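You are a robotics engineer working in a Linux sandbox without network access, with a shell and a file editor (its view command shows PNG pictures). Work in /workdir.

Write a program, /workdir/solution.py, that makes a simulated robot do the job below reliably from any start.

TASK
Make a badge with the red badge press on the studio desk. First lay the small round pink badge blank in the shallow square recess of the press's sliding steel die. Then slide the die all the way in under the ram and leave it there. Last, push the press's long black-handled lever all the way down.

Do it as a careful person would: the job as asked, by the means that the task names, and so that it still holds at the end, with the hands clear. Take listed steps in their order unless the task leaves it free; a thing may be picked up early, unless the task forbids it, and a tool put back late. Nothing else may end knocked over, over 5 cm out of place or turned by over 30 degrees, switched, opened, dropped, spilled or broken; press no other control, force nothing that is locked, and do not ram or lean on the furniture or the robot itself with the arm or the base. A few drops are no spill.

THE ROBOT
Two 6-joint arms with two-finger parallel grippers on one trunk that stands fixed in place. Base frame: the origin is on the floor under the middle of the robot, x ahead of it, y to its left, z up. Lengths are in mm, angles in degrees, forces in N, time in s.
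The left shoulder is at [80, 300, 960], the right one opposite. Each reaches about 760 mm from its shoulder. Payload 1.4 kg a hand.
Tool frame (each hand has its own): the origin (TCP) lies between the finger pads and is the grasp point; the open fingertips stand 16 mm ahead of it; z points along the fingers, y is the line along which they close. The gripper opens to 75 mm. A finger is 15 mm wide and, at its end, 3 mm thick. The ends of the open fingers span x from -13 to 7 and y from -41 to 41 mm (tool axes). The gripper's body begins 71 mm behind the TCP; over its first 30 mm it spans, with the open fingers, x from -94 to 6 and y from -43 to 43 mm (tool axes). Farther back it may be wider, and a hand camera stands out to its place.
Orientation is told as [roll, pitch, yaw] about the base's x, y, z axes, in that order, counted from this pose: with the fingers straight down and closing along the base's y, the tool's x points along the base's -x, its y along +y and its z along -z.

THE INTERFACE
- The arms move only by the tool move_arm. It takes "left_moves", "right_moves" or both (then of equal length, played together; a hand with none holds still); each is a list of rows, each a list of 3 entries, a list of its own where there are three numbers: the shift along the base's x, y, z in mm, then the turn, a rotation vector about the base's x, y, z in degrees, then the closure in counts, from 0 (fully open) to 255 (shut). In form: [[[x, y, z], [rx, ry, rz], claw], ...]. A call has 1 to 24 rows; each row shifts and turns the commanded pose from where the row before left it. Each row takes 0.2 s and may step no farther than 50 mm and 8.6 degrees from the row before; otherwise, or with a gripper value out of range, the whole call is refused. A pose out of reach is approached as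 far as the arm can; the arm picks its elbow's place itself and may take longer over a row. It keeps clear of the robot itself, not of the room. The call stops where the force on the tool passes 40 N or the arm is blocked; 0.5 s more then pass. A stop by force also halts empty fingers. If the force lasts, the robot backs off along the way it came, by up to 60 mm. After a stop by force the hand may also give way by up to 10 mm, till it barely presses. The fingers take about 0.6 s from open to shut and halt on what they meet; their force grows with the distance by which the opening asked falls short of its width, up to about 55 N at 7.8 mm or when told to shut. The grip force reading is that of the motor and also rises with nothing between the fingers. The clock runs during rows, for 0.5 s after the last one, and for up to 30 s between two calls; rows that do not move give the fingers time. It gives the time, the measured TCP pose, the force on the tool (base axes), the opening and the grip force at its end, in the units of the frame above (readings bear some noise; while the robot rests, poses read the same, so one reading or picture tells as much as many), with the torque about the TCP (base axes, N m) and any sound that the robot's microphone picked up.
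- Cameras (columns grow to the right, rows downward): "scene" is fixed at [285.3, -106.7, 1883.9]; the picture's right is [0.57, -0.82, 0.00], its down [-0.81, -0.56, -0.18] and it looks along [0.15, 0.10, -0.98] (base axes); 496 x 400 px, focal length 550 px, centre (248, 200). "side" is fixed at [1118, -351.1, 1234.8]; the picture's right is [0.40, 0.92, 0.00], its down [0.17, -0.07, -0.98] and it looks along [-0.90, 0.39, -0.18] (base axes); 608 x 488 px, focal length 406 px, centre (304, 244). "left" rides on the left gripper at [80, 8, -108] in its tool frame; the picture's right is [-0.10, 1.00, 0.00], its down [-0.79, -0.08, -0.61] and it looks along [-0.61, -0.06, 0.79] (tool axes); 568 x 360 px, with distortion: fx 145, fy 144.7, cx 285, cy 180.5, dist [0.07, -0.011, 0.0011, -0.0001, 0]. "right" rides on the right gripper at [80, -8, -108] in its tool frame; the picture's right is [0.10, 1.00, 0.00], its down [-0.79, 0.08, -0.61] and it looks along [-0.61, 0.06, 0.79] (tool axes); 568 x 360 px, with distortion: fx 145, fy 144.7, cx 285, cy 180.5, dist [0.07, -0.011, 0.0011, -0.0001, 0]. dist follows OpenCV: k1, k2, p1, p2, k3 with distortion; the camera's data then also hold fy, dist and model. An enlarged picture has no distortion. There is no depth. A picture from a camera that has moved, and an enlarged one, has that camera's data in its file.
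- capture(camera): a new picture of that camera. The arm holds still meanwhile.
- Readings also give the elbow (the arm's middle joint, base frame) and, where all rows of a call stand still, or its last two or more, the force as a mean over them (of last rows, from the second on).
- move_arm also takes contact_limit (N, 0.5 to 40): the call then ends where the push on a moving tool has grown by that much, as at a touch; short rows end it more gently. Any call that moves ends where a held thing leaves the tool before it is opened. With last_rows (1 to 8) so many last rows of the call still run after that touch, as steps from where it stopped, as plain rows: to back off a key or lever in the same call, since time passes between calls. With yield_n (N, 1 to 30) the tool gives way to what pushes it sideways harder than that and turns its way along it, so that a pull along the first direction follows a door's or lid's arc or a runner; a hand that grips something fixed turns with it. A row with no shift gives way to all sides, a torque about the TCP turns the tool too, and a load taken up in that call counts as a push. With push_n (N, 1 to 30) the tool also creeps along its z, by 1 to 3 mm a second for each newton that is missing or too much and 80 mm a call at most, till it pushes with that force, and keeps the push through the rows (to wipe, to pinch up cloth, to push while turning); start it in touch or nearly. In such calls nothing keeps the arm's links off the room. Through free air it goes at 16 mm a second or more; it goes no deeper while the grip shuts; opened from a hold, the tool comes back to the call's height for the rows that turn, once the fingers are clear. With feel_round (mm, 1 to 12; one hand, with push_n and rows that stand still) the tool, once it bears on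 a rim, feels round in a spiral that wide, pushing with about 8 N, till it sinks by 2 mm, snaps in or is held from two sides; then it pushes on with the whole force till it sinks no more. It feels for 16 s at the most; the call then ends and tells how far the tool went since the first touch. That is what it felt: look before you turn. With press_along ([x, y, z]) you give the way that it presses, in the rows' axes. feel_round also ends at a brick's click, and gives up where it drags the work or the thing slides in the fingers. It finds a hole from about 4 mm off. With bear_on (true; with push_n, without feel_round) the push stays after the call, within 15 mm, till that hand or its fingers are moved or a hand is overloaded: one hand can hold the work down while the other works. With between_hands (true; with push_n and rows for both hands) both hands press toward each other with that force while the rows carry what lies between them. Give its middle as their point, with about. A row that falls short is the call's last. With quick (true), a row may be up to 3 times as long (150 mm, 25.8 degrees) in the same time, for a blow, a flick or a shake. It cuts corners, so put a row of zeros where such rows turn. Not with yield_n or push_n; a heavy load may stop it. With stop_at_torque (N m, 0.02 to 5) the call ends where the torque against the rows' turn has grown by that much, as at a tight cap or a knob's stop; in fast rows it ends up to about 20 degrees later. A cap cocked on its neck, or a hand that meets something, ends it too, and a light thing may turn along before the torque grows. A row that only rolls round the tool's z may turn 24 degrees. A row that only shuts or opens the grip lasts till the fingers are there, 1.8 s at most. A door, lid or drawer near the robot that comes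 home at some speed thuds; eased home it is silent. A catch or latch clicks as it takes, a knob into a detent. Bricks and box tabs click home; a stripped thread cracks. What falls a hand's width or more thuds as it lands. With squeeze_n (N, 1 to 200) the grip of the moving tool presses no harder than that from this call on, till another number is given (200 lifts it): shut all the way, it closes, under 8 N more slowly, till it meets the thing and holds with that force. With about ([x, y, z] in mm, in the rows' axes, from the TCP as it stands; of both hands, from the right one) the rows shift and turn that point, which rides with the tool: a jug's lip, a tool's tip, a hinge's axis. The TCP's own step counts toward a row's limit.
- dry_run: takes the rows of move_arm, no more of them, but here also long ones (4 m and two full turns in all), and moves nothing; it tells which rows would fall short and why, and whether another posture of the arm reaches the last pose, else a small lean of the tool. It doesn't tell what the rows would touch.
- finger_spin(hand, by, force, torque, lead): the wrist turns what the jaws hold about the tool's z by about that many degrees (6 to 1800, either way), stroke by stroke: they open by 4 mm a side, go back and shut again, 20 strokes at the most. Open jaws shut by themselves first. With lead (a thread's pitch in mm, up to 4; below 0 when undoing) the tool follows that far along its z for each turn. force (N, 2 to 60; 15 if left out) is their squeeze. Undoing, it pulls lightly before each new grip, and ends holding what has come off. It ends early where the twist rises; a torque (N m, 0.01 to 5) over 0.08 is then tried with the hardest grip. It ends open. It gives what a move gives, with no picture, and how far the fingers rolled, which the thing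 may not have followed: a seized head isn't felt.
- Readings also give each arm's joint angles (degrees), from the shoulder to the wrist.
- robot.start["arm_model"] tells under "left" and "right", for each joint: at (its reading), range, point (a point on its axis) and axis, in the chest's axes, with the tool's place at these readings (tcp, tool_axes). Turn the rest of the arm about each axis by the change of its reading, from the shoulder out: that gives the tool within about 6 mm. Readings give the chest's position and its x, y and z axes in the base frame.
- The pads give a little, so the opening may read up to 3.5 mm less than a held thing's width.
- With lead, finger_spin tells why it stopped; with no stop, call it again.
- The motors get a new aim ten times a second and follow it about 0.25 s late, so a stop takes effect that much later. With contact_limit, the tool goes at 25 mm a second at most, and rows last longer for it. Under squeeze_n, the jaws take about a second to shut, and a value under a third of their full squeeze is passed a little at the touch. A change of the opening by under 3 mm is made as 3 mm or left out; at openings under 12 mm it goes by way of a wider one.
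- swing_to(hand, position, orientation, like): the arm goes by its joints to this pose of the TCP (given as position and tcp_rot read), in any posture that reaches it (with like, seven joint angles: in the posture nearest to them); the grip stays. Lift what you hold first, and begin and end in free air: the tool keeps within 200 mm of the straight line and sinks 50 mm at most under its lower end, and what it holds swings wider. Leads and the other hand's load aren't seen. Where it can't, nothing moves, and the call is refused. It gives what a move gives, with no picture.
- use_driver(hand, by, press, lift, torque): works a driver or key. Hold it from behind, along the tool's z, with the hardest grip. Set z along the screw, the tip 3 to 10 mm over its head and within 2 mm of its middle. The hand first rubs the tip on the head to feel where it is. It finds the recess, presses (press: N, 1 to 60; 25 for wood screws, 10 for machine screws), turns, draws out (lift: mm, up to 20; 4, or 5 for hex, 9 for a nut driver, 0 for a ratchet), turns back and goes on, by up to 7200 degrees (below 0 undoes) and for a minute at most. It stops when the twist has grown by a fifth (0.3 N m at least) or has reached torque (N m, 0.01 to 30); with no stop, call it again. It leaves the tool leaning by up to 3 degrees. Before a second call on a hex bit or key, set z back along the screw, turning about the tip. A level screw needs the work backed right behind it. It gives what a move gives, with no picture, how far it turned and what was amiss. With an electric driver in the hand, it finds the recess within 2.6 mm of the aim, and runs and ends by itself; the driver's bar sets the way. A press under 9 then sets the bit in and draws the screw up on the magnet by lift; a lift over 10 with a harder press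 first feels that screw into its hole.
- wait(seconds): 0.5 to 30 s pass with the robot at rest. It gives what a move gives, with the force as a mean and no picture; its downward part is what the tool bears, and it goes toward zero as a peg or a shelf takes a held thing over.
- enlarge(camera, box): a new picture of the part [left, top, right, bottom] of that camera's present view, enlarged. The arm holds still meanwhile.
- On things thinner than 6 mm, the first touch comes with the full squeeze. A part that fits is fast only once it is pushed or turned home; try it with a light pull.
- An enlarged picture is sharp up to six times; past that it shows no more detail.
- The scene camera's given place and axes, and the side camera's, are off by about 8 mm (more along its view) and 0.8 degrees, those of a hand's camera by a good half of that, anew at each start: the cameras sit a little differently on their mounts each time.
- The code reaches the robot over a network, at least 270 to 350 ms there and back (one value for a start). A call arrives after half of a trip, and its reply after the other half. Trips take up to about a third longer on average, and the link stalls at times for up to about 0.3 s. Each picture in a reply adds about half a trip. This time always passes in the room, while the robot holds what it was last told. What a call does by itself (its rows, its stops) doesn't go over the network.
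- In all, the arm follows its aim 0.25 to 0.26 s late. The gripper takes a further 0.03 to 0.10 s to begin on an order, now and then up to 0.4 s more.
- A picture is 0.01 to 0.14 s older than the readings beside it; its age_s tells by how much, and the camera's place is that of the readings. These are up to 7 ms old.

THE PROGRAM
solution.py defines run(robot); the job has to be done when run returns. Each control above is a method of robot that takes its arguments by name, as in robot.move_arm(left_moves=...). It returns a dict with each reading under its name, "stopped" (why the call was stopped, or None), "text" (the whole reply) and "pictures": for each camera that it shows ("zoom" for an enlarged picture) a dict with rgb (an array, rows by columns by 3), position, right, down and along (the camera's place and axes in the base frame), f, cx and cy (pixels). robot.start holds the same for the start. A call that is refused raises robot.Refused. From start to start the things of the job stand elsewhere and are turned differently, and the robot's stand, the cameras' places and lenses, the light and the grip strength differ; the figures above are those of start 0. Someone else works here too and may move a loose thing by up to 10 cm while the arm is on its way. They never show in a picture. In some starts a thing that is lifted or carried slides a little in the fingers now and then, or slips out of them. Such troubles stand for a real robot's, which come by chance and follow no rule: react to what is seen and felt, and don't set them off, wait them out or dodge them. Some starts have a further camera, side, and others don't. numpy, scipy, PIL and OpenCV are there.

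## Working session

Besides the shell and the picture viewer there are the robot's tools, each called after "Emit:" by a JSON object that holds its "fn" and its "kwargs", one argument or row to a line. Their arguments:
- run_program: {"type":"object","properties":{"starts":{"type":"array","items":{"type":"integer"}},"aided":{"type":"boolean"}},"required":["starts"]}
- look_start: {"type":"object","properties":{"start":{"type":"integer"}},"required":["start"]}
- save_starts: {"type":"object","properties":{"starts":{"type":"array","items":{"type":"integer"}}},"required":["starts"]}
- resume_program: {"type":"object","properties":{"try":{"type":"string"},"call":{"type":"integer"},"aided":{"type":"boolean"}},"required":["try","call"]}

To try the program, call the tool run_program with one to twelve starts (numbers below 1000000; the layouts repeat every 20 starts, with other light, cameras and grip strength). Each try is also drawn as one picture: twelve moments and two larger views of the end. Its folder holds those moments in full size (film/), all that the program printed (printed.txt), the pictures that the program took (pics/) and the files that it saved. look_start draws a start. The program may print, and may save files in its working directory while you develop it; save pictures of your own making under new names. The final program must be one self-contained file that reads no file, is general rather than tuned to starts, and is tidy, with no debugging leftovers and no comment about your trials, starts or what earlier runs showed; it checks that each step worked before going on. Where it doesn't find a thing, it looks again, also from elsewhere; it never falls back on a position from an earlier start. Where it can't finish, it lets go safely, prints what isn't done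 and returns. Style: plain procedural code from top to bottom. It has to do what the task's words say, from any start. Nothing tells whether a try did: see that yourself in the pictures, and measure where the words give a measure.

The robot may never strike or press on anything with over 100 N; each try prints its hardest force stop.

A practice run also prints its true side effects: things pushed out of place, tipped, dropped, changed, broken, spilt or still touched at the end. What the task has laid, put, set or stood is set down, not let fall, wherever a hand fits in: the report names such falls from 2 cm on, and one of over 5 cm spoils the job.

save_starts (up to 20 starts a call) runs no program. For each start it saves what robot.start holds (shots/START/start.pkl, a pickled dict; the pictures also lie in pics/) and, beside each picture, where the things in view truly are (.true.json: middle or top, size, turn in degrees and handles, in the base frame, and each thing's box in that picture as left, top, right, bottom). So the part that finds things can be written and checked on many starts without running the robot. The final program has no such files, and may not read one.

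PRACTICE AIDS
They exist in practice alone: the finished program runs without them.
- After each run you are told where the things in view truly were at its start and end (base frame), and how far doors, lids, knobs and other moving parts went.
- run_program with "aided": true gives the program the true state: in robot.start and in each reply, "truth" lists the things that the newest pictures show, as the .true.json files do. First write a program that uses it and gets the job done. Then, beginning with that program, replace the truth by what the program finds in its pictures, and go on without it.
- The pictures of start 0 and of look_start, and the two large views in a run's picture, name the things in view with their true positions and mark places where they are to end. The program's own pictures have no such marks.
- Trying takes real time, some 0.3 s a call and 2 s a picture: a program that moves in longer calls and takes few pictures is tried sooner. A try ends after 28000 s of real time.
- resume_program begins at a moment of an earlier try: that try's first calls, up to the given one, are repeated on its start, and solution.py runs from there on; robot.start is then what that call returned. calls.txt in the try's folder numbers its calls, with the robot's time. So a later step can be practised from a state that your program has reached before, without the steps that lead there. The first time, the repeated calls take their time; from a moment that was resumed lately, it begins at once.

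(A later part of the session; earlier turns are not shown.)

```bash
cd /workdir && cat act.py
```

```text
# ---------------------------------------------------------------- the arm

def new_arm(robot, hand):
    """What is known of one arm. Its skew is the rotation from the tool's true orientation to the one that is read."""
    model = robot.start['arm_model'][hand]
    joints = [number for number, axis in enumerate(model['axis']) if any(axis)]
    chest = np.array(robot.start['chest position']), np.array(robot.start['chest axes']).T
    u, _, vt = np.linalg.svd(chest[1] @ np.array(model['tool_axes']).T)
    arm = {'hand': hand, 'side': 1 if hand == 'left' else -1, 'joints': joints,
           'angles': np.array(model['at'])[joints], 'limits': np.array(model['range'])[joints],
           'points': place(chest, np.array(model['point'])[joints]),
           'axes': unit(np.array(model['axis'])[joints] @ chest[1].T), 'home': (place(chest, model['tcp']), u @ vt),
           'claw': 0, 'skew': np.eye(3), 'lens': robot.start['pictures'][hand], 'lens shift': None}
    take_readings(arm, robot.start)
    arm['aim'] = arm['read']
    eye = eye_of(arm['lens'])
    arm['mount'] = local(arm['read'], eye[0]), arm['read'][1].T @ eye[1]
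    return arm


def take_readings(arm, reply):
    hand = arm['hand']
    rotation = Rotation.from_euler('xyz', reply[hand + '_tcp_rot'], degrees=True).as_matrix() @ DOWNWARD
    arm['read'] = np.array(reply[hand + '_position'], float), rotation
    arm['posture'] = np.array(reply[hand + '_joint angles'], float)[arm['joints']]
    arm['width'] = reply[hand + '_gripper_width']


def tool_of(arm):
    return arm['read'][0], arm['skew'].T @ arm['read'][1]


def chain(arm, angles):
    """The tool's pose and the joints' points and axes at these joint angles."""
    link, points, axes = (np.zeros(3), np.eye(3)), [], []
    spins = Rotation.from_rotvec(arm['axes'] * (angles - arm['angles'])[:, None], degrees=True).as_matrix()
    for point, axis, spin in zip(arm['points'], arm['axes'], spins):
        points.append(place(link, point))
        axes.append(link[1] @ axis)
        link = place(link, point - spin @ point), link[1] @ spin
    return (place(link, arm['home'][0]), link[1] @ arm['home'][1]), np.array(points), np.array(axes)


def joint_angles(arm, pose, margin=4.):
    """The joint angles for a pose, this far within their limits; None where it is out of reach."""
    angles = arm['angles'].copy()
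    angles[0] += arm['axes'][0][2] * (heading(pose[0] - arm['points'][0]) - heading(arm['home'][0] - arm['points'][0]))
    low, high = arm['limits'][:, 0] + margin, arm['limits'][:, 1] - margin
    low[2] += 12
    for _ in range(30):
        tool, points, axes = chain(arm, angles)
        error = np.r_[pose[0] - tool[0], 200 * np.radians(twist(arm['skew'] @ pose[1] @ tool[1].T))]
        if length(error) < .2:
            return angles
        jacobian = np.c_[np.cross(axes, tool[0] - points), 200 * axes].T
        step = np.degrees(np.linalg.solve(jacobian.T @ jacobian + 25 * np.eye(6), jacobian.T @ error))
        angles = np.clip(angles + step * min(1, 25 / np.abs(step).max()), low, high)
    return None


def leaning(yaw, pitch, roll=0.):
    """The tool's orientation with the fingers leaning from straight down by pitch, toward the heading yaw."""
    return turn([0, 0, yaw]) @ turn([0, -pitch, 0]) @ DOWNWARD @ turn([0, 0, roll])


def with_tip_at(point, rotation):
    return point - rotation @ TIP, rotation


def least_pitch(arm, pose_at, lowest, margin=4.):
    """The smallest pitch from lowest on at which pose_at(pitch) is in reach; None if there is none."""
    return next((pitch for pitch in np.arange(lowest, 100., 2.) if joint_angles(arm, pose_at(pitch), margin) is not None),
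                None)


def claw_for(width):
    return int(np.clip(round((75 - width) * 3.4), 0, 255))


def command(robot, arm, aims, width=None, stride=40., **options):
    """Takes the commanded pose through these poses, as they are read. Returns whether the arm went on to the end."""
    if width is not None:
        arm['claw'] = claw_for(width)
    rows = []
    for aim in aims:
        shift, spin = aim[0] - arm['aim'][0], twist(aim[1] @ arm['aim'][1].T)
        count = int(max(length(shift) / stride, length(spin) / 7)) + 1
        rows += [[(shift / count).tolist(), (spin / count).tolist(), arm['claw']]] * count
        arm['aim'] = aim
    for first in range(0, len(rows), 24):
        reply = robot.move_arm(**{arm['hand'] + '_moves': rows[first:first + 24]}, **options)
        take_readings(arm, reply)
        if reply['stopped']:
            arm['aim'] = arm['read']
            return False
    return True


def aim_for(arm, pose, gain=1.):
    """The command for a true pose, allowing for how the tool trails its command now."""
    spin = turn(gain * twist(arm['skew'] @ pose[1] @ arm['read'][1].T))
    return arm['aim'][0] + gain * (pose[0] - arm['read'][0]), spin @ arm['aim'][1]


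def move(robot, arm, poses, width=None, stride=40., within=None):
    """Goes through true poses; with within, it corrects the last one until it is that near."""
    went = command(robot, arm, [aim_for(arm, pose) for pose in poses], width, stride)
    for _ in range(3):
        if went and within and length(arm['read'][0] - poses[-1][0]) > within:
            went = command(robot, arm, [aim_for(arm, poses[-1])], stride=stride)
    return went


def shifted(pose, shift):
    return pose[0] + shift, pose[1]


def set_fingers(robot, arm, width, **options):
    return command(robot, arm, [arm['aim']], width, **options)


def land(robot, arm, aim, width=None):
    """Comes down on a commanded pose from the same side in every joint, so that their friction acts alike each time."""
    here, off = chain(arm, arm['posture'])[0], chain(arm, arm['posture'] + DETOUR)[0]
    shift, spin = off[0] - here[0], twist(off[1] @ here[1].T)
    way = [(aim[0] + share * shift, turn(share * spin) @ aim[1]) for share in (1, 1, 2 / 3, 1 / 3, 0, 0, 0)]
    return command(robot, arm, [shifted(arm['aim'], 10 * UP)] + way, width)


def travel(robot, arm, press, pose, width=None):
    """Goes to a pose in free air, above the die and its knob and round the front of the press's head."""
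    frame, rotation = press['frame'], tool_of(arm)[1]
    here, there = local(frame, tool_of(arm)[0]), local(frame, pose[0])
    start, end = np.maximum(here, [-np.inf, -np.inf, 95]), np.maximum(there, [-np.inf, -np.inf, 95])
    way = [(start, rotation), (end, pose[1])]
    if any(u > -90 and abs(v) < 110 for u, v, _ in np.linspace(start, end, 20)):
        front = [-100, np.inf, np.inf]
        way[1:1] = [(np.minimum(start, front), rotation), (np.minimum(end, front), pose[1])]
    move(robot, arm, [(place(frame, spot), turned) for spot, turned in way], width, within=8.)
    if there[2] < 95:
        move(robot, arm, [pose], stride=25.)
    note('travel', there, 'miss', tool_of(arm)[0] - pose[0])


def bearing_aim(arm, pose, point, force):
    """The command under which the soft joints hold this pose while the hand puts that force on a point."""
    angles = joint_angles(arm, pose, 0.)
    if angles is None:
        raise RuntimeError('the arm does not reach')
    _, points, axes = chain(arm, angles)
    give = np.cross(axes, point - points) @ force / STIFFNESS
    return chain(arm, angles + np.degrees(give))[0]


def push_home(robot, arm, stations, slack, most):
    """Pushes a handle through stations (tool pose, point of contact, direction) until it stands at its stop.

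    The force grows where the hand falls behind. Returns whether the hand stalled within slack of the last station."""
    arm['aim'], force = arm['read'], 2.
    for pose, point, way in stations:
        if not command(robot, arm, [bearing_aim(arm, pose, point, force * way)], stride=20.):
            return False
        behind = (pose[0] - arm['read'][0]) @ way
        force = np.clip(force + np.clip(.12 * behind, -2, 3), 0, most)
        note('station', 'force', force, 'behind', behind, 'off', arm['read'][0] - pose[0])
    stalls = 0
    while stalls < 3 and force < most + 4:
        force, before = force + 2, behind
        if not command(robot, arm, [bearing_aim(arm, pose, point, force * way)] * 3, stride=10.):
            return False
        behind = (pose[0] - arm['read'][0]) @ way
        stalls = stalls + 1 if before - behind < 2 and behind < slack else 0
        note('stop', 'force', force, 'behind', behind, 'off', arm['read'][0] - pose[0])
    return stalls == 3


# ---------------------------------------------------------------- looking

def enlarged(robot, camera, lens, eye, point, radius):
    """An enlarged picture of what lies within radius of a point."""
    size = np.array(lens['rgb'].shape[1::-1])
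    centre = pixels(lens, eye, point)
    extent = length(pixels(lens, eye, point + radius * eye[1].T[:2]) - centre).max()
    half = size * np.clip(extent / size[1], 1 / 12, 1 / 2)
    centre = np.clip(centre, half, size - half)
    box = [int(round(edge)) for edge in np.r_[centre - half, centre + half]]
    return dict(robot.enlarge(camera=camera, box=box)['pictures']['zoom'])


def hand_eye(arm):
    """The true pose of the hand's camera."""
    tool = tool_of(arm)
    shift = 0 if arm['lens shift'] is None else arm['lens shift']
    return place(tool, arm['mount'][0] + shift), tool[1] @ arm['mount'][1]


def hand_picture(robot, arm, point, radius):
    """An enlarged picture from the hand's camera, with the fingers marked as hidden, and the camera's pose."""
    picture = enlarged(robot, arm['hand'], arm['lens'], hand_eye(arm), point, radius)
    position, axes = eye_of(picture)
    rotation = axes @ arm['mount'][1].T
    arm['read'] = position - rotation @ arm['mount'][0], rotation
    margin = int((5 if arm['lens shift'] is None else 1) * picture['f'] / 145)
    cover(picture, hand_eye(arm), [place(tool_of(arm), hull) for hull in hand_hulls(arm['width'])], margin)
    return picture, hand_eye(arm)


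def straighten(arm, rotation, point):
    """Books a rotation that the hand's camera wrongly sees as the arm's skew, and corrects a point seen with it."""
    arm['skew'] = arm['skew'] @ rotation
    return arm['read'][0] + rotation.T @ (point - arm['read'][0])


def calibrate_lens(robot, arm, widths):
    """Finds from the fingertips, at two openings, how far the hand's camera sits off its given place."""
    if arm['lens shift'] is not None:
        return
    shots = []
    for width in widths:
        command(robot, arm, [arm['aim']] * 2, width)
        picture, eye = hand_picture(robot, arm, place(tool_of(arm), APEX), 42)
        shots.append((picture, eye, tool_of(arm), arm['width']))
    found = [find_tips(shot[0], other[0], *shot[1:]) for shot, other in zip(shots, shots[::-1])]
    note('tips', found[0] is not None, found[1] is not None)
    if any(tips is None for tips in found):
        return

    def misses(x):
        return np.ravel([pixels(picture, (eye[0] + tool[1] @ x[:3], eye[1] @ turn([0, 0, x[3]])),
                                place(tool, fingertips(width))) - tips
                         for (picture, eye, tool, width), tips in zip(shots, found)])

    fit = least_squares(misses, np.zeros(4))
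    note('lens', fit.x, 'res', fit.fun)
    if np.abs(fit.fun).max() < 2.5 and length(fit.x[:3]) < 20:
        arm['lens shift'] = fit.x[:3]


def find_press(robot, arms):
    """Finds the press with the fixed cameras, drawing the hands back if they are in the way."""
    for attempt in range(3):
        for camera in ('scene', 'side'):
            if camera in robot.start['pictures']:
                frame, slide, share = press_from_afar(robot.capture(camera=camera)['pictures'][camera])
                note('afar', camera, frame[0], share)
                if share > .7 - .08 * attempt:
                    frame = frame[0], turn([0, 0, heading(frame[1][:, 0])])
                    return {'frame': frame, 'frame from afar': frame, 'slide': slide, 'surveyed': False}
        for arm in arms:
            move(robot, arm, [shifted(tool_of(arm), [-50, 50 * arm['side'], 20])])
    raise RuntimeError('the press was not found')


def look_at_press(robot, arm, press, rough=False, blank=None):
    """Measures the press, and with it the arm's skew, with the hand's camera. Returns whether the model fitted."""
    frame = press['frame']
    target = place(frame, [(-70 if rough else -95) + press['slide'] * .4, 0, 30])
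    picture, eye = hand_picture(robot, arm, target, 125 if rough else 82)
    if blank is not None:
        cover(picture, eye, [circle(blank, UP, 23., np.arange(12) * np.pi / 6)], 6)
    for span in (0, 10 if rough else 6) if press['surveyed'] else (10,):
        seen, slide, share = fit_press(picture, eye, frame, press['slide'], (24, 16, 12, 8, 5, 5, 3, 2), span)
        note('press', 'span', span, 'share', share, 'slide', slide, 'shift', local(frame, place(seen, [-80, 0, 40])) - [-80, 0, 40], 'turn', twist(seen[1] @ frame[1].T))
        if share > (.62 if span else .7) and length(twist(seen[1] @ frame[1].T)) < 14:
            press['frame'] = straighten(arm, seen[1] @ frame[1].T, seen[0]), frame[1]
            press['slide'], press['surveyed'] = slide, True
            return True
    return False


def survey(robot, arm, press):
    """Looks at the press from above its front end, and from elsewhere if need be."""
    for spot in ([-115, 10, 115], [-150, 40, 130], [-130, -20, 150]):
        point, yaw = place(press['frame'], np.multiply(spot, [1, arm['side'], 1])), die_yaw(arm, press)
        pitch = least_pitch(arm, lambda pitch: with_tip_at(point, leaning(yaw, pitch)), 34., 8.)
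        if pitch is not None:
            travel(robot, arm, press, with_tip_at(point, leaning(yaw, pitch)), 70)
            if look_at_press(robot, arm, press, rough=True):
                return True
    return False


def look_at_blank(robot, arm, centre, normal=UP, slack=12., slant=8.):
    """The middle of the blank's top and its normal, if the hand's camera sees it near this place."""
    picture, eye = hand_picture(robot, arm, centre, BLANK_RADIUS + slack)
    fit = fit_ring(picture, eye, centre, normal)
    if fit[2] < .9:
        fit = max(fit, fit_ring(picture, eye, *match_ring(picture, eye, centre, normal, slant)), key=lambda fit: fit[2])
    note('ring', fit[0], np.degrees(fit[1][:2]), 'share', fit[2])
    return fit[:2] if fit[2] > .6 else None


def blank_from_afar(robot, arm, press):
    """Roughly where the blank lies in the press's frame; None if no camera sees it."""
    for camera in ('scene', arm['hand'], 'side'):
        if camera not in robot.start['pictures']:
            continue
        whole = robot.capture(camera=camera)['pictures'][camera]
        frame = press['frame' if camera == arm['hand'] else 'frame from afar']
        eye = hand_eye(arm) if camera == arm['hand'] else eye_of(whole)
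        for guess in blank_guesses(whole, eye, frame[0][2] + BLANK_HEIGHT):
            picture = enlarged(robot, camera, whole, eye, guess, 45)
            centre, _, share = fit_ring(picture, eye, *match_ring(picture, eye, guess, UP, 8.), firm=.2)
            note('blank afar', camera, centre, share)
            if share > .6:
                origin = local(frame, eye[0]) - BLANK_HEIGHT * UP
                ray = unit(centre - eye[0]) @ frame[1]
                return origin + ray * first_hit(press_parts(press['slide']), origin, ray[None])[0][0] + BLANK_HEIGHT * UP
    return None


# ---------------------------------------------------------------- the blank

def die_yaw(arm, press):
    """The hand's heading at the die, from which its camera looks past the knob."""
    return heading(press['frame'][1][:, 0]) - 19 * arm['side']


def die_pitch(arm, press):
    spot = place(press['frame'], [DIE_U + press['slide'], 0, DIE_TOP])
    return least_pitch(arm, lambda pitch: with_tip_at(spot, leaning(die_yaw(arm, press), pitch)), 28., 6.)


def off_recess(press, centre):
    """How far the middle of the blank's top is from where it belongs, in the press's axes."""
    return local(press['frame'], centre) - [RECESS_U + press['slide'], 0, DIE_TOP - RECESS_DEPTH + BLANK_HEIGHT]


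def on_die(press, centre):
    return np.abs(off_recess(press, centre)[:2]).max() < 30


def seated(press, centre, normal):
    offset, tilt = off_recess(press, centre), np.degrees(length(normal[:2]))
    note('seat', offset, 'tilt', tilt)
    return np.abs(offset[:2]).max() < RECESS_PLAY + 1.5 and offset[2] < 1.5 and tilt < 2.2


def clearance(press, points):
    """How far these points stay from the press."""
    boxes, posts = press_parts(press['slide'])
    spans = [box[:2] for box in boxes] + [((u - r, -r, low), (u + r, r, high)) for u, r, low, high, _ in posts]
    spots = local(press['frame'], points)
    return min(np.maximum(low - spots, spots - high).max(1).min() for low, high in spans)


def grasp_turn(arm, press, centre, normal=UP):
    """Heading and pitch at which the arm reaches the blank with the fingers clearest of the press."""
    straight = heading(centre - arm['points'][0])
    yaws = [die_yaw(arm, press)] if on_die(press, centre) else straight + np.array([0, -15, 15, -30, 30, -45, 45])
    hand = [[x, side * (OPENING / 2 + y), z] for side in (-1, 1)
            for x, y, z in ((7, 4, 8), (-8, 4, 16), (7, 7, -5), (-25, 7, -5), (7, 15, -40), (7, 25, -75), (100, 0, -110))]
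    choices = []
    for yaw in yaws:
        def pose_at(pitch):
            return with_tip_at(centre - BLANK_HEIGHT * normal, tilt_to(normal) @ leaning(yaw, pitch))

        pitch = least_pitch(arm, pose_at, die_pitch(arm, press) or 28., 6.)
        if pitch is not None and pitch <= FLATTEST:
            choices.append((min(clearance(press, place(pose_at(pitch), hand)), 4), yaw, pitch))
    if not choices:
        raise RuntimeError('the blank lies out of reach')
    return max(choices, key=lambda choice: choice[0])[1:]


def look_from_above(robot, arm, press, centre):
    """Takes the hand over a place and looks for the blank there."""
    yaw, pitch = grasp_turn(arm, press, centre)
    spot = local(press['frame'], centre)
    near = abs(spot[0]) < 170 and abs(spot[1]) < 100
    point = centre + UP * (82 - spot[2] if near else 45) - 10 * turn([0, 0, yaw])[:, 0]
    travel(robot, arm, press, with_tip_at(point, leaning(yaw, pitch)), 70)
    if near:
        look_at_press(robot, arm, press, rough=True)
    else:
        calibrate_lens(robot, arm, (24, 70))
    return look_at_blank(robot, arm, place(press['frame'], spot), slack=35., slant=24. if near else 8.)


def find_blank(robot, arm, press):
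    """The blank's middle and normal as seen from close by; the arm steps aside if it hides the blank."""
    for aside in (None, None, (270, 340), (300, 150), (270, 340)):
        if aside is not None:
            point = np.array([aside[0], aside[1] * arm['side'], press['frame'][0][2] + 155])
            travel(robot, arm, press, (point, leaning(heading(point - arm['points'][0]), 20.)), 70)
            press.update(find_press(robot, [arm]))
        spot = blank_from_afar(robot, arm, press)
        if (press['surveyed'] or survey(robot, arm, press)) and spot is not None:
            seen = look_from_above(robot, arm, press, place(press['frame'], spot))
            if seen is not None:
                return seen
    raise RuntimeError('the blank was not found')


def held_blank(robot, arm, grip):
    """The blank's middle and normal in tool axes, if it is still between the fingers."""
    if arm['width'] < 30:
        return None
    tool = tool_of(arm)
    seen = look_at_blank(robot, arm, place(tool, grip[0]), tool[1] @ grip[1], 8., 16.)
    if seen is None or length(local(tool_of(arm), seen[0]) - TIP) > 15:
        return None
    note('held', local(tool_of(arm), seen[0]) - TIP, np.degrees(seen[1][:2]), arm['width'])
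    return local(tool_of(arm), seen[0]), tool_of(arm)[1].T @ seen[1]


def pick_up(robot, arm, press, centre, normal):
    """Takes the blank by its rim, the fingertips level with its underside. Returns the grip, or None."""
    askew = length(normal[:2]) > .12
    upright = normal if askew else UP
    yaw, pitch = grasp_turn(arm, press, centre, upright)
    axes = tilt_to(upright) @ turn([0, 0, yaw])
    rotation = tilt_to(upright) @ leaning(yaw, pitch)
    reach = axes @ [2.5 / np.tan(np.radians(2 * pitch)), 0, BLANK_HEIGHT]
    note('pick', yaw, pitch, 'askew', askew)
    move(robot, arm, [with_tip_at(centre - reach + 22 * upright, rotation)], OPENING, 15., within=6.)
    calibrate_lens(robot, arm, (14, OPENING))
    aim, pressed = aim_for(arm, with_tip_at(centre - reach + 6 * upright, rotation)), 0.
    for attempt in range(8):
        land(robot, arm, aim)
        seen = look_at_blank(robot, arm, centre, normal)
        if seen is None:
            return None
        centre, normal = seen
        if not askew and not on_die(press, centre) and length(normal[:2]) < .06:
            centre, normal = straighten(arm, tilt_to(normal), centre), UP
        error = (place(tool_of(arm), TIP) - (centre - reach)) @ axes
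        slope = np.degrees(tool_of(arm)[1][:, 1] @ upright)
        note('grasp error', error, 'slope', slope)
        if (np.abs([error[0] / 1.6, error[1] / 3, slope / 1.3]).max() < 1 + attempt / 8
                and error[2] < (.9 if pressed < 3 else 2.5)):
            break
        lower = error[2] if attempt < 2 or error[2] > 3 else np.clip(error[2], -1, 1.5 * (pressed < 4))
        pressed += lower * (attempt > 0 and error[2] <= 3)
        aim = aim_for(arm, with_tip_at(centre - reach + (error[2] - lower) * upright, rotation))
    set_fingers(robot, arm, 0, squeeze_n=15)
    note('closed', arm['width'])
    if arm['width'] > 30:
        tool = tool_of(arm)
        move(robot, arm, [shifted(tool, 16 * UP)], stride=8., within=7.)
        grip = held_blank(robot, arm, (TIP + rotation.T @ reach, rotation.T @ upright))
        if grip is not None:
            return grip
    put_down(robot, arm, press)
    return None


def put_down(robot, arm, press):
    """Lowers whatever the fingers hold onto what lies below, opens them and lifts the hand."""
    if arm['claw'] == 255 and arm['width'] > 30:
        tip = local(press['frame'], place(tool_of(arm), TIP))
        above = tip + circle(50 * UP, UP, np.array([0., 22.]), np.arange(8) * np.pi / 4).reshape(-1, 3)
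        drop = min(first_hit(press_parts(press['slide']), spot, -UP[None])[0][0] for spot in above) - 50
        move(robot, arm, [shifted(tool_of(arm), -max(drop - 1, 0) * UP)], stride=8., within=3.)
    set_fingers(robot, arm, OPENING, squeeze_n=200)
    move(robot, arm, [shifted(tool_of(arm), 30 * UP)], stride=15.)


def carry_to_die(robot, arm, press, rotation):
    """Carries the blank low over the desk and in from the side of the press. Returns whether nothing stopped it."""
    def tip_at(spot, turned=tool_of(arm)[1]):
        return with_tip_at(place(press['frame'], spot), turned)

    u, v, _ = local(press['frame'], place(tool_of(arm), TIP))
    die, side = DIE_U + press['slide'], np.sign(v)
    if abs(u) > 150 or abs(v) > 85:
        way = [tip_at([-125, 115 * side, 26]), tip_at([-110, 88 * side, 42]), tip_at([-100, 70 * side, 56])]
    else:
        way = [tip_at([u, v, 56])]
    return (move(robot, arm, way, stride=20., within=5.)
            and move(robot, arm, [tip_at([die - 5, 0, 57], rotation)], stride=15.))


def set_in_recess(robot, arm, press, grip):
    """Lands the blank until it hangs just over the recess, and lets go. Returns whether it got that far."""
    rotation = leaning(die_yaw(arm, press), np.degrees(np.arccos(-tool_of(arm)[1][2, 2])))
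    going = carry_to_die(robot, arm, press, rotation)
    for attempt in range(24):
        grip = held_blank(robot, arm, grip) if going else None
        if grip is None or not look_at_press(robot, arm, press, blank=place(tool_of(arm), grip[0])):
            return False
        tool = tool_of(arm)
        error = off_recess(press, place(tool, grip[0]))[:2]
        gap = local(press['frame'], place(tool, TIP))[2] - DIE_TOP
        note('place error', error, 'gap', gap, 'slope', np.degrees(tool[1][2, 1]))
        if np.abs(error).max() < .55 + .02 * attempt and gap < 4:
            set_fingers(robot, arm, OPENING)
            return True
        spot = place(press['frame'], [RECESS_U + press['slide'], 0, DIE_TOP + (2.3 if attempt else 4.)])
        goal = spot - rotation @ grip[0] * [1, 1, 0] - rotation @ TIP * UP, rotation
        going = land(robot, arm, aim_for(arm, goal, 1. if attempt < 2 or length(error) > 2.5 else .6))
    return False


def lay_blank(robot, arm, press):
    seen = None
    for _ in range(8):
        seen = seen or find_blank(robot, arm, press)
        if seated(press, *seen):
            return
        grip, seen = pick_up(robot, arm, press, *seen), None
        if grip is None:
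            continue
        laid = set_in_recess(robot, arm, press, grip)
        put_down(robot, arm, press)
        if laid and look_at_press(robot, arm, press):
            recess = place(press['frame'], [RECESS_U + press['slide'], 0, DIE_TOP + 1])
            seen = look_at_blank(robot, arm, recess)
    if seen is None or not seated(press, *seen):
        raise RuntimeError('the blank does not lie in the recess')


# ---------------------------------------------------------------- the die and the lever

def knob_pose(arm, press, slide):
    """The tool's pose on the die's knob; the farther in, the flatter the hand, to stay clear of the press's head."""
    frame = press['frame']

    def pose_at(pitch):
        return with_tip_at(place(frame, [KNOB_U + slide + 3, 0, KNOB_TOP - 14]), leaning(heading(frame[1][:, 0]), pitch))

    pitch = least_pitch(arm, lambda pitch: shifted(pose_at(pitch), 10 * frame[1][:, 0]), 30 + .14 * slide, 6.)
    if pitch is None:
        raise RuntimeError('the knob is out of reach')
    return pose_at(pitch)


def slide_die(robot, arm, press):
    """Takes the die by its knob, pushes it against its stop and looks whether it stands there."""
    along = press['frame'][1][:, 0]
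    for _ in range(3):
        poses = [knob_pose(arm, press, slide) for slide in np.linspace(press['slide'], DIE_TRAVEL, 7)]
        travel(robot, arm, press, shifted(poses[0], 32 * UP), 50)
        move(robot, arm, poses[:1], stride=10., within=3.)
        set_fingers(robot, arm, 0, squeeze_n=15)
        note('knob', arm['width'], local(press['frame'], place(tool_of(arm), TIP)))
        if 9 < arm['width'] < 22:
            start = place(tool_of(arm), TIP)
            home = push_home(robot, arm, [(pose, pose[0], along) for pose in poses[1:]], 10., 14.)
            note('home', home)
            press['slide'] = min(press['slide'] + (place(tool_of(arm), TIP) - start) @ along, DIE_TRAVEL)
            command(robot, arm, [bearing_aim(arm, tool_of(arm), tool_of(arm)[0], 2 * along)], stride=10.)
        set_fingers(robot, arm, 50, squeeze_n=200)
        move(robot, arm, [shifted(tool_of(arm), 40 * UP - 40 * along)], stride=15.)
        if not survey(robot, arm, press):
            raise RuntimeError('the die cannot be seen')
        if press['slide'] > DIE_TRAVEL - 1.5:
            return
    raise RuntimeError('the die does not go all the way in')


def lever_station(arm, press, rise, depth):
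    """The tool's pose with the lever's handle this deep between the fingers, the handle's place and its way down."""
    frame = press['frame']
    cosine, sine = np.cos(np.radians(rise)), np.sin(np.radians(rise))
    handle = place(frame, [PIVOT_U - LEVER_LENGTH * cosine, -28 * arm['side'], PIVOT_Z + LEVER_LENGTH * sine])

    def pose_at(pitch):
        rotation = leaning(heading(frame[1][:, 0]), pitch, 90 * arm['side'])
        return handle + depth * rotation[:, 2], rotation

    pitch = least_pitch(arm, pose_at, 16 + .55 * rise, 8.)
    if pitch is None:
        raise RuntimeError('the lever is out of reach')
    return pose_at(pitch), handle, frame[1] @ [-sine, 0, -cosine]


def push_lever(robot, arm, press):
    """Forks the lever's handle, pushes it down to its stop, eases it up again and draws the hand out."""
    rises = np.linspace(LEVER_UP, LEVER_DOWN, 10)[1:]
    stations = [lever_station(arm, press, rise, FORK_DEPTH) for rise in rises]
    fork = lever_station(arm, press, LEVER_UP, FORK_DEPTH - 10)[0]
    before = shifted(fork, -fork[1][:, 2] * (FORK_DEPTH + 50))
    below = shifted(before, press['frame'][1] @ [-70, 0, -70])
    move(robot, arm, [shifted(tool_of(arm), press['frame'][1] @ [-40, 0, 80]), below, before], 72, within=5.)
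    move(robot, arm, [fork], stride=15., within=6.)
    set_fingers(robot, arm, 31)
    note('fork', local(press['frame'], arm['read'][0]), arm['width'])
    down = push_home(robot, arm, stations, 12., 17.)
    note('down', down)
    back = [station[0] for station in stations[-2::-1]] + [fork]
    command(robot, arm, [(pose[0], arm['skew'] @ pose[1]) for pose in back], stride=12.)
    set_fingers(robot, arm, 72)
    move(robot, arm, [fork])
    move(robot, arm, [before, below], stride=20.)
    if not down:
        raise RuntimeError('the lever does not go all the way down')


def run(robot):
    arms = [new_arm(robot, hand) for hand in ('left', 'right')]
    press = find_press(robot, arms)
    arm = arms[0]
    lay_blank(robot, arm, press)
    slide_die(robot, arm, press)
    push_lever(robot, arm, press)
    print('done')
```

```bash
cd /workdir && cat build.sh devwrap.py lg.sh show.py dev.py; ls; ls runs
```

```text
#!/bin/sh
# dev: build.sh [extra.py]   final: build.sh final
cd /workdir
if [ "$1" = final ]; then cat see.py act.py | grep -v '^ *note(' > solution.py; else cat see.py act.py $1 devwrap.py > solution.py; fi
python3 -m py_compile solution.py


# ---- development wrapper (not part of the final program)
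import pickle, traceback
_LOG, _OUT = [], []
def _fmt(x):
    if isinstance(x, np.ndarray): return '[' + ' '.join('%.2f' % v for v in x.ravel()) + ']'
    if isinstance(x, (float, np.floating)): return '%.2f' % x
    return str(x)
def note(*a):
    if not _OUT: _OUT.append(open('out.txt', 'w'))
    print('#%d' % (len(_LOG) - 1), *map(_fmt, a), file=_OUT[0], flush=True)
class _Spy:
    def __init__(s, robot): s._r = robot; s.start = robot.start; s.Refused = robot.Refused; _LOG.append(('start', {}, robot.start)); s.last = None
    def __getattr__(s, name):
        def call(**k):
            r = getattr(s._r, name)(**k); _LOG.append((name, k, r))
            extra = [x[:140] for x in r['text'].split('\n') if x.startswith(('stopped', 'heard')) or 'out of reach' in x]
            if extra: note('  !!', extra)
            t = {t['name']: t for t in r.get('truth') or []}
            if name == 'move_arm' and 'badge blank' in t:
                b = t['badge blank']; now = (b['centre'], b.get('tilt'), t.get('badge press die', {}).get('now'), t.get('badge press lever', {}).get('now'), t.get('badge press', {}).get('centre'))
                if now != s.last: note('  truth', r['clock'], *now)
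                s.last = now
            return r
        return call
_run = run
def run(robot):
    try: _run(_Spy(robot))
    except Exception: note(traceback.format_exc()); print(traceback.format_exc()[-300:])
    finally: pickle.dump(_LOG, open('log.pkl', 'wb'))
#!/bin/sh
# compact log view: lg.sh run [from] [to]
grep -v " ring \| station " runs/$1/out.txt | sed 's/\[5[0-9][0-9].0, -[0-9]*.0, 840.0\]//; s/left hand out of reach, approached as far as the arm can/OOR/; s/; the commanded pose is now the measured one//; s/\.0,/,/g; s/ press span / P/; s/ share//' | awk -v a=${2:-0} -v b=${3:-9999} '{n=substr($1,2)+0; if(n>=a && n<=b) print}' | cut -c1-130
import pickle,cv2,sys
from mos import mosaic
L=pickle.load(open(sys.argv[1]+'/log.pkl','rb'))
ims=[]
for i in map(int,sys.argv[3:]):
    im=list(L[i][2]['pictures'].values())[0]['rgb'][...,::-1].copy()
    if im.shape[0]>360: im=cv2.resize(im,(int(im.shape[1]*360/im.shape[0]),360),interpolation=cv2.INTER_AREA)
    elif L[i][1]['camera'] in('left','right'): im=im[::-1,::-1].copy()
    cv2.putText(im,str(i),(3,14),0,.5,(0,255,0),1);ims.append(im)
mosaic(ims,'pics/m.png',int(sys.argv[2]))
import pickle,sys,time
exec(open('see.py').read());exec(open('act.py').read())
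from mos import mosaic
np.set_printoptions(suppress=True,linewidth=200,precision=2)
def note(*a): pass
from summ import truth
def load(run):
    return pickle.load(open(f'runs/{run}/log.pkl','rb'))
def true_frame(s):
    T=truth(s%20);c=np.array(T['badge press']['centre']);c[2]=745
    return c,turn([0,0,T['badge press']['yaw']+90])
def shot(L,i,hand='left'):
    class Rb: start=L[0][2]
    arm=new_arm(Rb,hand);j=max(k for k in range(i) if L[k][0] in('move_arm','start'));take_readings(arm,L[j][2])
    p=dict(L[i][2]['pictures']['zoom']);e=eye_of(p);R=e[1]@arm['mount'][1].T;arm['read']=e[0]-R@arm['mount'][0],R
    cover(p,e,[place(arm['read'],h) for h in hand_hulls(arm['width'])],int(4*p['f']/145))
    return p,e,arm
def overlay(p,e,frame,slide,k=1.5,reach=3):
    eye=local(frame,e[0]),frame[1].T@e[1]
    im=cv2.resize((255*(p['rgb'][...,::-1]/255.)**.7).astype(np.uint8),None,fx=k,fy=k,interpolation=cv2.INTER_CUBIC)
    X,N,ch,sl=visible_edges(p,eye,press_parts(slide));f,ac,g=trace_edges(p,eye,X,N,ch,reach);px=pixels(p,eye,X);r=((px-f)*ac).sum(1)
    for q,rr,gg in zip(px,r,g): cv2.circle(im,tuple(((q+.5)*k).astype(int)),1,(0,255,0) if gg and abs(rr)<.5 else (0,255,255) if gg and abs(rr)<1 else (255,0,255),-1)
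    return im[::-1,::-1].copy()
__pycache__
act.py
act_old.py
ba.pkl
ba.py
build.sh
dbg.py
dev.py
devwrap.py
find.py
kin.py
lev_test.py
lg.sh
mos.py
pics
rect.py
runs
see.py
shots
show.py
solution.py
start0
summ.py
t1.py
t10.py
t11.py
t12.py
t13.py
t14.py
t15.py
t16.py
t17.py
t2.py
t3.py
t4.py
t5.py
t6.py
t7.py
t8.py
t9.py
views.pkl
vis.py
x_data.py
x_land.py
x_spring.py
xlib.py
002_start0
003_start0
004_start0
005_start0
006_start0
007_start0
008_start0
009_start0
009_start11
010_start0
011_start11
011_start2
012_start10
012_start11
012_start12
012_start2
012_start5
012_start6
013_start0
014_start0
015_start0
016_start11
016_start12
016_start2
016_start8
```

```bash
cd /workdir && ./lg.sh 016_start8; echo; tail -n 32 runs/016_start8/out.txt | cut -c1-200
```

```text
#1 afar scene [548.74 -199.17 730.81] 0.82
#3 blank afar scene [456.33 -11.82 741.48] 1.00
#4   truth 7.30 [468, -18, 747.0] 0 0.00 -0.00 
#4 travel [-117.97 11.02 132.18] miss [1.42 -0.02 5.31]
#5 P10 0.88 slide 0.18 shift [14.95 8.38 6.15] turn [1.42 -0.13 -1.49]
#8 travel [-211.48 67.05 65.92] miss [2.04 -1.67 11.12]
#12 tips True True
#12 lens [-4.36 -2.98 1.15 2.25] res [17.88 -30.20 -5.30 8.32 -10.76 18.21 -1.82 3.66]
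#13 seat [-119.15 71.72 -37.53] tilt 0.65
#13 pick -37.03 38.00 askew False
#18 tips True True
#18 lens [-8.05 -5.19 17.30 15.47] res [7.68 -23.71 -6.87 21.81 -2.53 7.58 1.72 -5.68]
#20 grasp error [6.34 2.37 9.63] slope -0.33
#22 grasp error [4.39 -1.64 5.40] slope -0.04
#24 grasp error [4.71 -1.85 5.46] slope 0.15
#26 grasp error [4.52 -1.81 5.34] slope -0.33
#28 grasp error [4.55 -1.51 5.34] slope -0.26
#30 grasp error [4.56 -1.49 5.32] slope -0.24
#32 grasp error [4.58 -1.50 5.32] slope -0.25
#34 grasp error [4.58 -1.48 5.31] slope -0.24
#35   truth 49.40 [470, -16, 747.0] 0 0.00 -0.00 
#35 closed 35.40
#37   truth 52.00 [462, -5, 748.0] 1 0.00 -0.00 
#38   truth 53.40 [460, -3, 748.0] 2 0.00 -0.00 
#39   truth 54.90 [460, -2, 750.0] 2 0.00 -0.00 
#40 held [5.02 3.64 -2.25] [0.58 -0.93] 35.40
#41   !! ['stopped in row 9 (left hand): the held thing left the tool']
#41   truth 59.60 [560, -47, 747.0] 0 0.00 -0.00 
#45 blank afar scene [464.74 -120.96 644.47] 0.28
#46 blank afar scene [475.18 -91.43 749.39] 0.22
#47 blank afar scene [441.41 -99.35 879.11] 0.26
#49 blank afar left [568.63 -44.57 742.55] 1.00
#51 travel [-125.15 112.95 65.92] miss [3.43 -1.31 15.42]
#55 tips True True
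#55 lens [-4.47 -3.63 -3.70 -0.18] res [0.36 0.58 -0.56 0.02 -0.07 -0.41 0.26 -0.19]
#56 seat [-30.21 110.90 -30.68] tilt 0.36
#56 pick -34.56 38.00 askew False
#60 grasp error [5.26 -6.67 11.28] slope -0.11
#62 grasp error [-0.08 0.42 0.88] slope -0.00
#63   truth 85.70 [561, -46, 747.0] 0 0.00 -0.00 
#63 closed 37.70
#64   truth 87.30 [559, -45, 747.0] 0 0.00 -0.00 
#65   truth 88.50 [554, -41, 751.0] 2 0.00 -0.00 
#66   truth 89.70 [564, -48, 771.0] 1 0.00 -0.00 
#67   truth 90.90 [561, -46, 765.0] 1 0.00 -0.00 
#68 held [-3.80 -0.03 -2.48] [-0.99 0.78] 37.70
#69   truth 93.20 [545, -84, 811.0] 2 0.00 -0.00 
#70   truth 94.20 [541, -84, 797.0] 1 0.00 -0.00 
#71   truth 96.00 [501, -140, 795.0] 0 0.00 -0.00 
#72 held [-3.77 -0.04 -2.49] [-0.79 0.61] 37.70
#73 P0 0.93 slide -0.08 shift [1.50 -5.32 6.89] turn [-0.53 -0.46 -0.03]
#73 place error [-7.08 5.58] gap 8.69 slope 0.28
#74   truth 99.50 [496, -156, 791.0] 2 0.00 -0.00 
#75 held [-3.78 -0.02 -2.48] [-0.74 1.44] 37.70
#76 P0 0.90 slide -0.07 shift [0.25 3.08 0.07] turn [-0.00 -0.13 0.39]
#76 place error [1.17 -9.51] gap 4.24 slope -0.07
#77   truth 103.20 [503, -150, 792.0] 2 0.00 -0.00 
#78 held [-3.79 -0.03 -2.45] [-0.59 1.55] 37.70
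#79 P0 0.87 slide -0.03 shift [-0.08 0.10 -0.07] turn [-0.01 0.09 0.00]
#79 place error [1.33 -0.55] gap 5.05 slope -0.06
#80   truth 106.80 [504, -149, 789.0] 2 0.00 -0.00 
#81 held [-3.79 -0.03 -2.45] [-0.90 1.29] 37.70
#82 P0 0.84 slide -0.09 shift [-0.26 -0.20 -0.06] turn [-0.01 -0.01 0.00]
#82 place error [1.35 0.56] gap 2.17 slope 0.26
#83   truth 110.20 [502, -150, 787.0] 2 0.20 -0.00 
#84 held [-3.81 -0.04 -2.40] [-0.67 1.58] 37.70
#85 P0 0.91 slide 0.09 shift [0.02 0.24 0.30] turn [0.08 -0.05 -0.02]
#85 place error [1.02 -1.03] gap 0.40 slope -0.16
#86   truth 113.70 [500, -147, 789.0] 1 0.20 -0.00 
#87 held [-3.77 -0.03 -2.46] [-0.10 0.73] 37.70
#88 P0 0.86 slide 0.10 shift [-0.10 0.16 -0.36] turn [-0.07 0.05 -0.02]
#88 place error [-2.81 -0.32] gap 1.80 slope -0.15
#89   truth 117.30 [502, -148, 787.0] 1 0.20 -0.00 
#90 held [-3.79 -0.03 -2.42] [-0.68 1.07] 37.70
#91 P0 0.87 slide 0.14 shift [0.47 -0.17 -0.00] turn [0.01 -0.03 0.04]
#91 place error [-0.51 -0.03] gap 0.54 slope 0.12
#92   truth 120.00 [502, -148, 784.0] 0 0.20 -0.00 
#95 P0 0.94 slide 0.23 shift [-1.46 -0.20 -0.97] turn [0.16 0.09 -0.05]
#96 seat [0.48 -0.14 1.96] tilt 0.25
#96 pick -63.98 38.00 askew False
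#99 grasp error [0.10 -4.02 8.72] slope -0.08
#101 grasp error [2.60 2.20 8.14] slope 0.29
#103 grasp error [2.48 -0.50 2.81] slope 0.10
#104   truth 136.00 [502, -149, 784.0] 0 0.70 -0.00 
#105 grasp error [2.76 0.08 2.69] slope -0.07
#107 grasp error [-0.74 -0.61 2.80] slope 0.15
#108   truth 141.80 [503, -149, 784.0] 0 1.40 -0.00 
#109 grasp error [-0.49 0.48 2.75] slope 0.03
#110   truth 144.70 [503, -149, 784.0] 0 1.50 -0.00 
#111 grasp error [0.75 -1.91 2.71] slope 0.02
#112   truth 147.60 [503, -149, 784.0] 0 1.60 -0.00 
#113 grasp error [-0.21 -0.04 2.71] slope -0.08
#114   truth 152.10 [502, -147, 784.0] 0 0.40 -0.00 
#114 closed 0.50
#115   truth 153.50 [500, -149, 784.0] 0 0.40 -0.00 
#116   truth 155.10 [500, -149, 784.0] 0 0.10 -0.00 
#118 blank afar scene [486.75 -119.18 553.63] 0.33
#119 blank afar scene [475.73 -119.90 598.80] 0.21
#120 blank afar scene [572.75 -212.41 491.83] 0.25
#122 blank afar left [467.69 -158.05 743.18] 0.00
#123 blank afar left [472.78 -143.70 761.58] 0.28
#124 blank afar left [783.26 -555.68 744.57] 0.30
#126 blank afar side [492.60 -157.41 783.37] 0.72
#127   !! ['OOR: row 1 (row 1: the arm is stretched; short by 9.0 mm and 0.0 degrees)']
#129 travel [-89.00 -13.45 98.76] miss [-0.07 1.67 -2.85]
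#130 P0 0.95 slide 0.23 shift [1.23 -2.51 1.53] turn [-0.18 -0.16 -0.18]
#131 seat [-1.58 -1.43 0.78] tilt 0.08
#132 travel [-133.87 0.00 97.26] miss [0.63 -0.74 0.77]
#135 knob 15.90 [-134.88 2.25 39.05]
#136   truth 179.10 [511, -159, 784.0] 0 15.10 -0.00 
#137   truth 180.30 [523, -171, 784.0] 0 32.30 -0.00 
#138   truth 181.50 [536, -185, 784.0] 0 51.00 -0.00 
#139   truth 182.50 [550, -198, 784.0] 0 70.30 -0.00 
#140   truth 183.60 [563, -212, 784.0] 0 89.70 -0.00 
#141   truth 184.80 [575, -224, 784.0] 0 106.30 -0.00 
#142   truth 186.40 [578, -226, 784.0] 0 110.10 -0.00 
#142 stop force 6.78 behind -1.08 off [1.93 0.40 -4.53]
#143   truth 188.10 [579, -227, 784.0] 0 111.60 -0.00 
#143 stop force 8.78 behind -3.28 off [3.83 -0.80 -4.13]
#144   truth 189.70 [581, -229, 784.0] 0 114.40 -0.00 
#144 stop force 10.78 behind -6.46 off [5.73 -3.40 -3.53]
#145   !! ['stopped in row 4 (left hand): the arm was blocked']
#145   truth 191.80 [581, -230, 784.0] 0 114.70 -0.00 
#145 home False
#146   truth 193.00 [581, -230, 784.0] 0 115.00 -0.00 
#150 travel [-117.97 11.02 132.18] miss [-1.31 1.69 -1.36]
#151 P0 0.75 slide 115.40 shift [-0.80 2.73 -1.22] turn [-0.08 0.25 0.02]
#153   !! ['OOR: row 8 (row 8: the arm would meet the other arm; short by 10.0 mm and 0.0 degrees)']
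#154   !! ['OOR: row 1 (row 1: the arm would meet the other arm; short by 13.0 mm and 0.0 degrees)']
#155   !! ['OOR: row 1 (row 1: the arm would meet the other arm; short by 13.0 mm and 0.0 degrees)']
#156   !! ['OOR: row 1 (row 1: the arm would meet the other arm; short by 13.0 mm and 0.0 degrees)']
#157 fork [5.09 -28.76 378.99] 30.80
#158   !! ['OOR: row 1 (row 1: the arm would meet the other arm; short by 14.0 mm and 3.0 degrees)']
#159   truth 215.40 [581, -230, 784.0] 0 115.00 3.00 
#160   truth 216.90 [581, -230, 784.0] 0 115.00 9.50 
#161   truth 218.40 [581, -230, 784.0] 0 115.00 21.00 
#162   truth 219.70 [581, -230, 784.0] 0 115.00 26.20 
#163   truth 220.90 [581, -230, 784.0] 0 115.00 32.10 
#164   truth 222.30 [581, -230, 784.0] 0 115.00 37.10 
#165   truth 223.50 [581, -230, 784.0] 0 115.00 42.80 
#166   truth 224.70 [581, -230, 784.0] 0 115.00 47.20 
#167   truth 226.50 [581, -230, 784.0] 0 115.00 51.00 
#167 stop force 19.00 behind 0.60 off [-9.10 5.48 1.29]
#168   !! ['stopped in row 4 (left hand): the arm was blocked (hand on something outside)']
#168   truth 228.60 [581, -230, 784.0] 0 115.00 39.80 
#168 down False
#169   !! ['OOR: row 24 (row 24: the arm would meet the other arm; short by 6.0 mm and 2.0 degrees)']
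#169   truth 234.20 [581, -230, 784.0] 0 115.00 9.40 
#170   !! ['OOR: row 1 (row 1: the arm would meet the other arm; short by 8.0 mm and 2.0 degrees)']
#171   truth 236.70 [581, -230, 784.0] 0 115.00 4.70 
#172   truth 237.90 [581, -230, 784.0] 0 115.00 -0.00 
#173 Traceback (most recent call last):
  File "solution.py", line 1084, in run
    try: _run(_Spy(robot))
         ~~~~^^^^^^^^^^^^^
  File "solution.py", line 1054, in run
    push_lever(robot, arm, press)
    ~~~~~~~~~~^^^^^^^^^^^^^^^^^^^
  File "solution.py", line 1045, in push_lever
    raise RuntimeError('the lever does not go all the way down')
RuntimeError: the lever does not go all the way down


#161 station force 10.49 behind 3.17 off [-8.79 8.44 11.43]
#162   truth 219.70 [581.0, -230.0, 784.0] 0 115.00 26.20 [559.0, -205.0, 840.0]
#162 station force 11.58 behind 9.08 off [-9.24 8.40 16.39]
#163   truth 220.90 [581.0, -230.0, 784.0] 0 115.00 32.10 [559.0, -205.0, 840.0]
#163 station force 12.82 behind 10.34 off [-7.39 8.46 15.34]
#164   truth 222.30 [581.0, -230.0, 784.0] 0 115.00 37.10 [559.0, -205.0, 840.0]
#164 station force 14.35 behind 12.76 off [-7.04 5.61 15.65]
#165   truth 223.50 [581.0, -230.0, 784.0] 0 115.00 42.80 [559.0, -205.0, 840.0]
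#165 station force 15.60 behind 10.42 off [-6.65 2.93 11.70]
#166   truth 224.70 [581.0, -230.0, 784.0] 0 115.00 47.20 [559.0, -205.0, 840.0]
#166 station force 17.00 behind 17.14 off [-5.50 3.18 17.59]
#167   truth 226.50 [581.0, -230.0, 784.0] 0 115.00 51.00 [559.0, -205.0, 840.0]
#167 stop force 19.00 behind 0.60 off [-9.10 5.48 1.29]
#168   !! ['stopped in row 4 (left hand): the arm was blocked (hand on something outside); the commanded pose is now the measured one']
#168   truth 228.60 [581.0, -230.0, 784.0] 0 115.00 39.80 [559.0, -205.0, 840.0]
#168 down False
#169   !! ['left hand out of reach, approached as far as the arm can: row 24 (row 24: the arm would meet the other arm; short by 6.0 mm and 2.0 degrees)']
#169   truth 234.20 [581.0, -230.0, 784.0] 0 115.00 9.40 [559.0, -205.0, 840.0]
#170   !! ['left hand out of reach, approached as far as the arm can: row 1 (row 1: the arm would meet the other arm; short by 8.0 mm and 2.0 degrees)']
#171   truth 236.70 [581.0, -230.0, 784.0] 0 115.00 4.70 [559.0, -205.0, 840.0]
#172   truth 237.90 [581.0, -230.0, 784.0] 0 115.00 -0.00 [559.0, -205.0, 840.0]
#173 Traceback (most recent call last):
  File "solution.py", line 1084, in run
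    try: _run(_Spy(robot))
         ~~~~^^^^^^^^^^^^^
  File "solution.py", line 1054, in run
    push_lever(robot, arm, press)
    ~~~~~~~~~~^^^^^^^^^^^^^^^^^^^
  File "solution.py", line 1045, in push_lever
    raise RuntimeError('the lever does not go all the way down')
RuntimeError: the lever does not go all the way down
```

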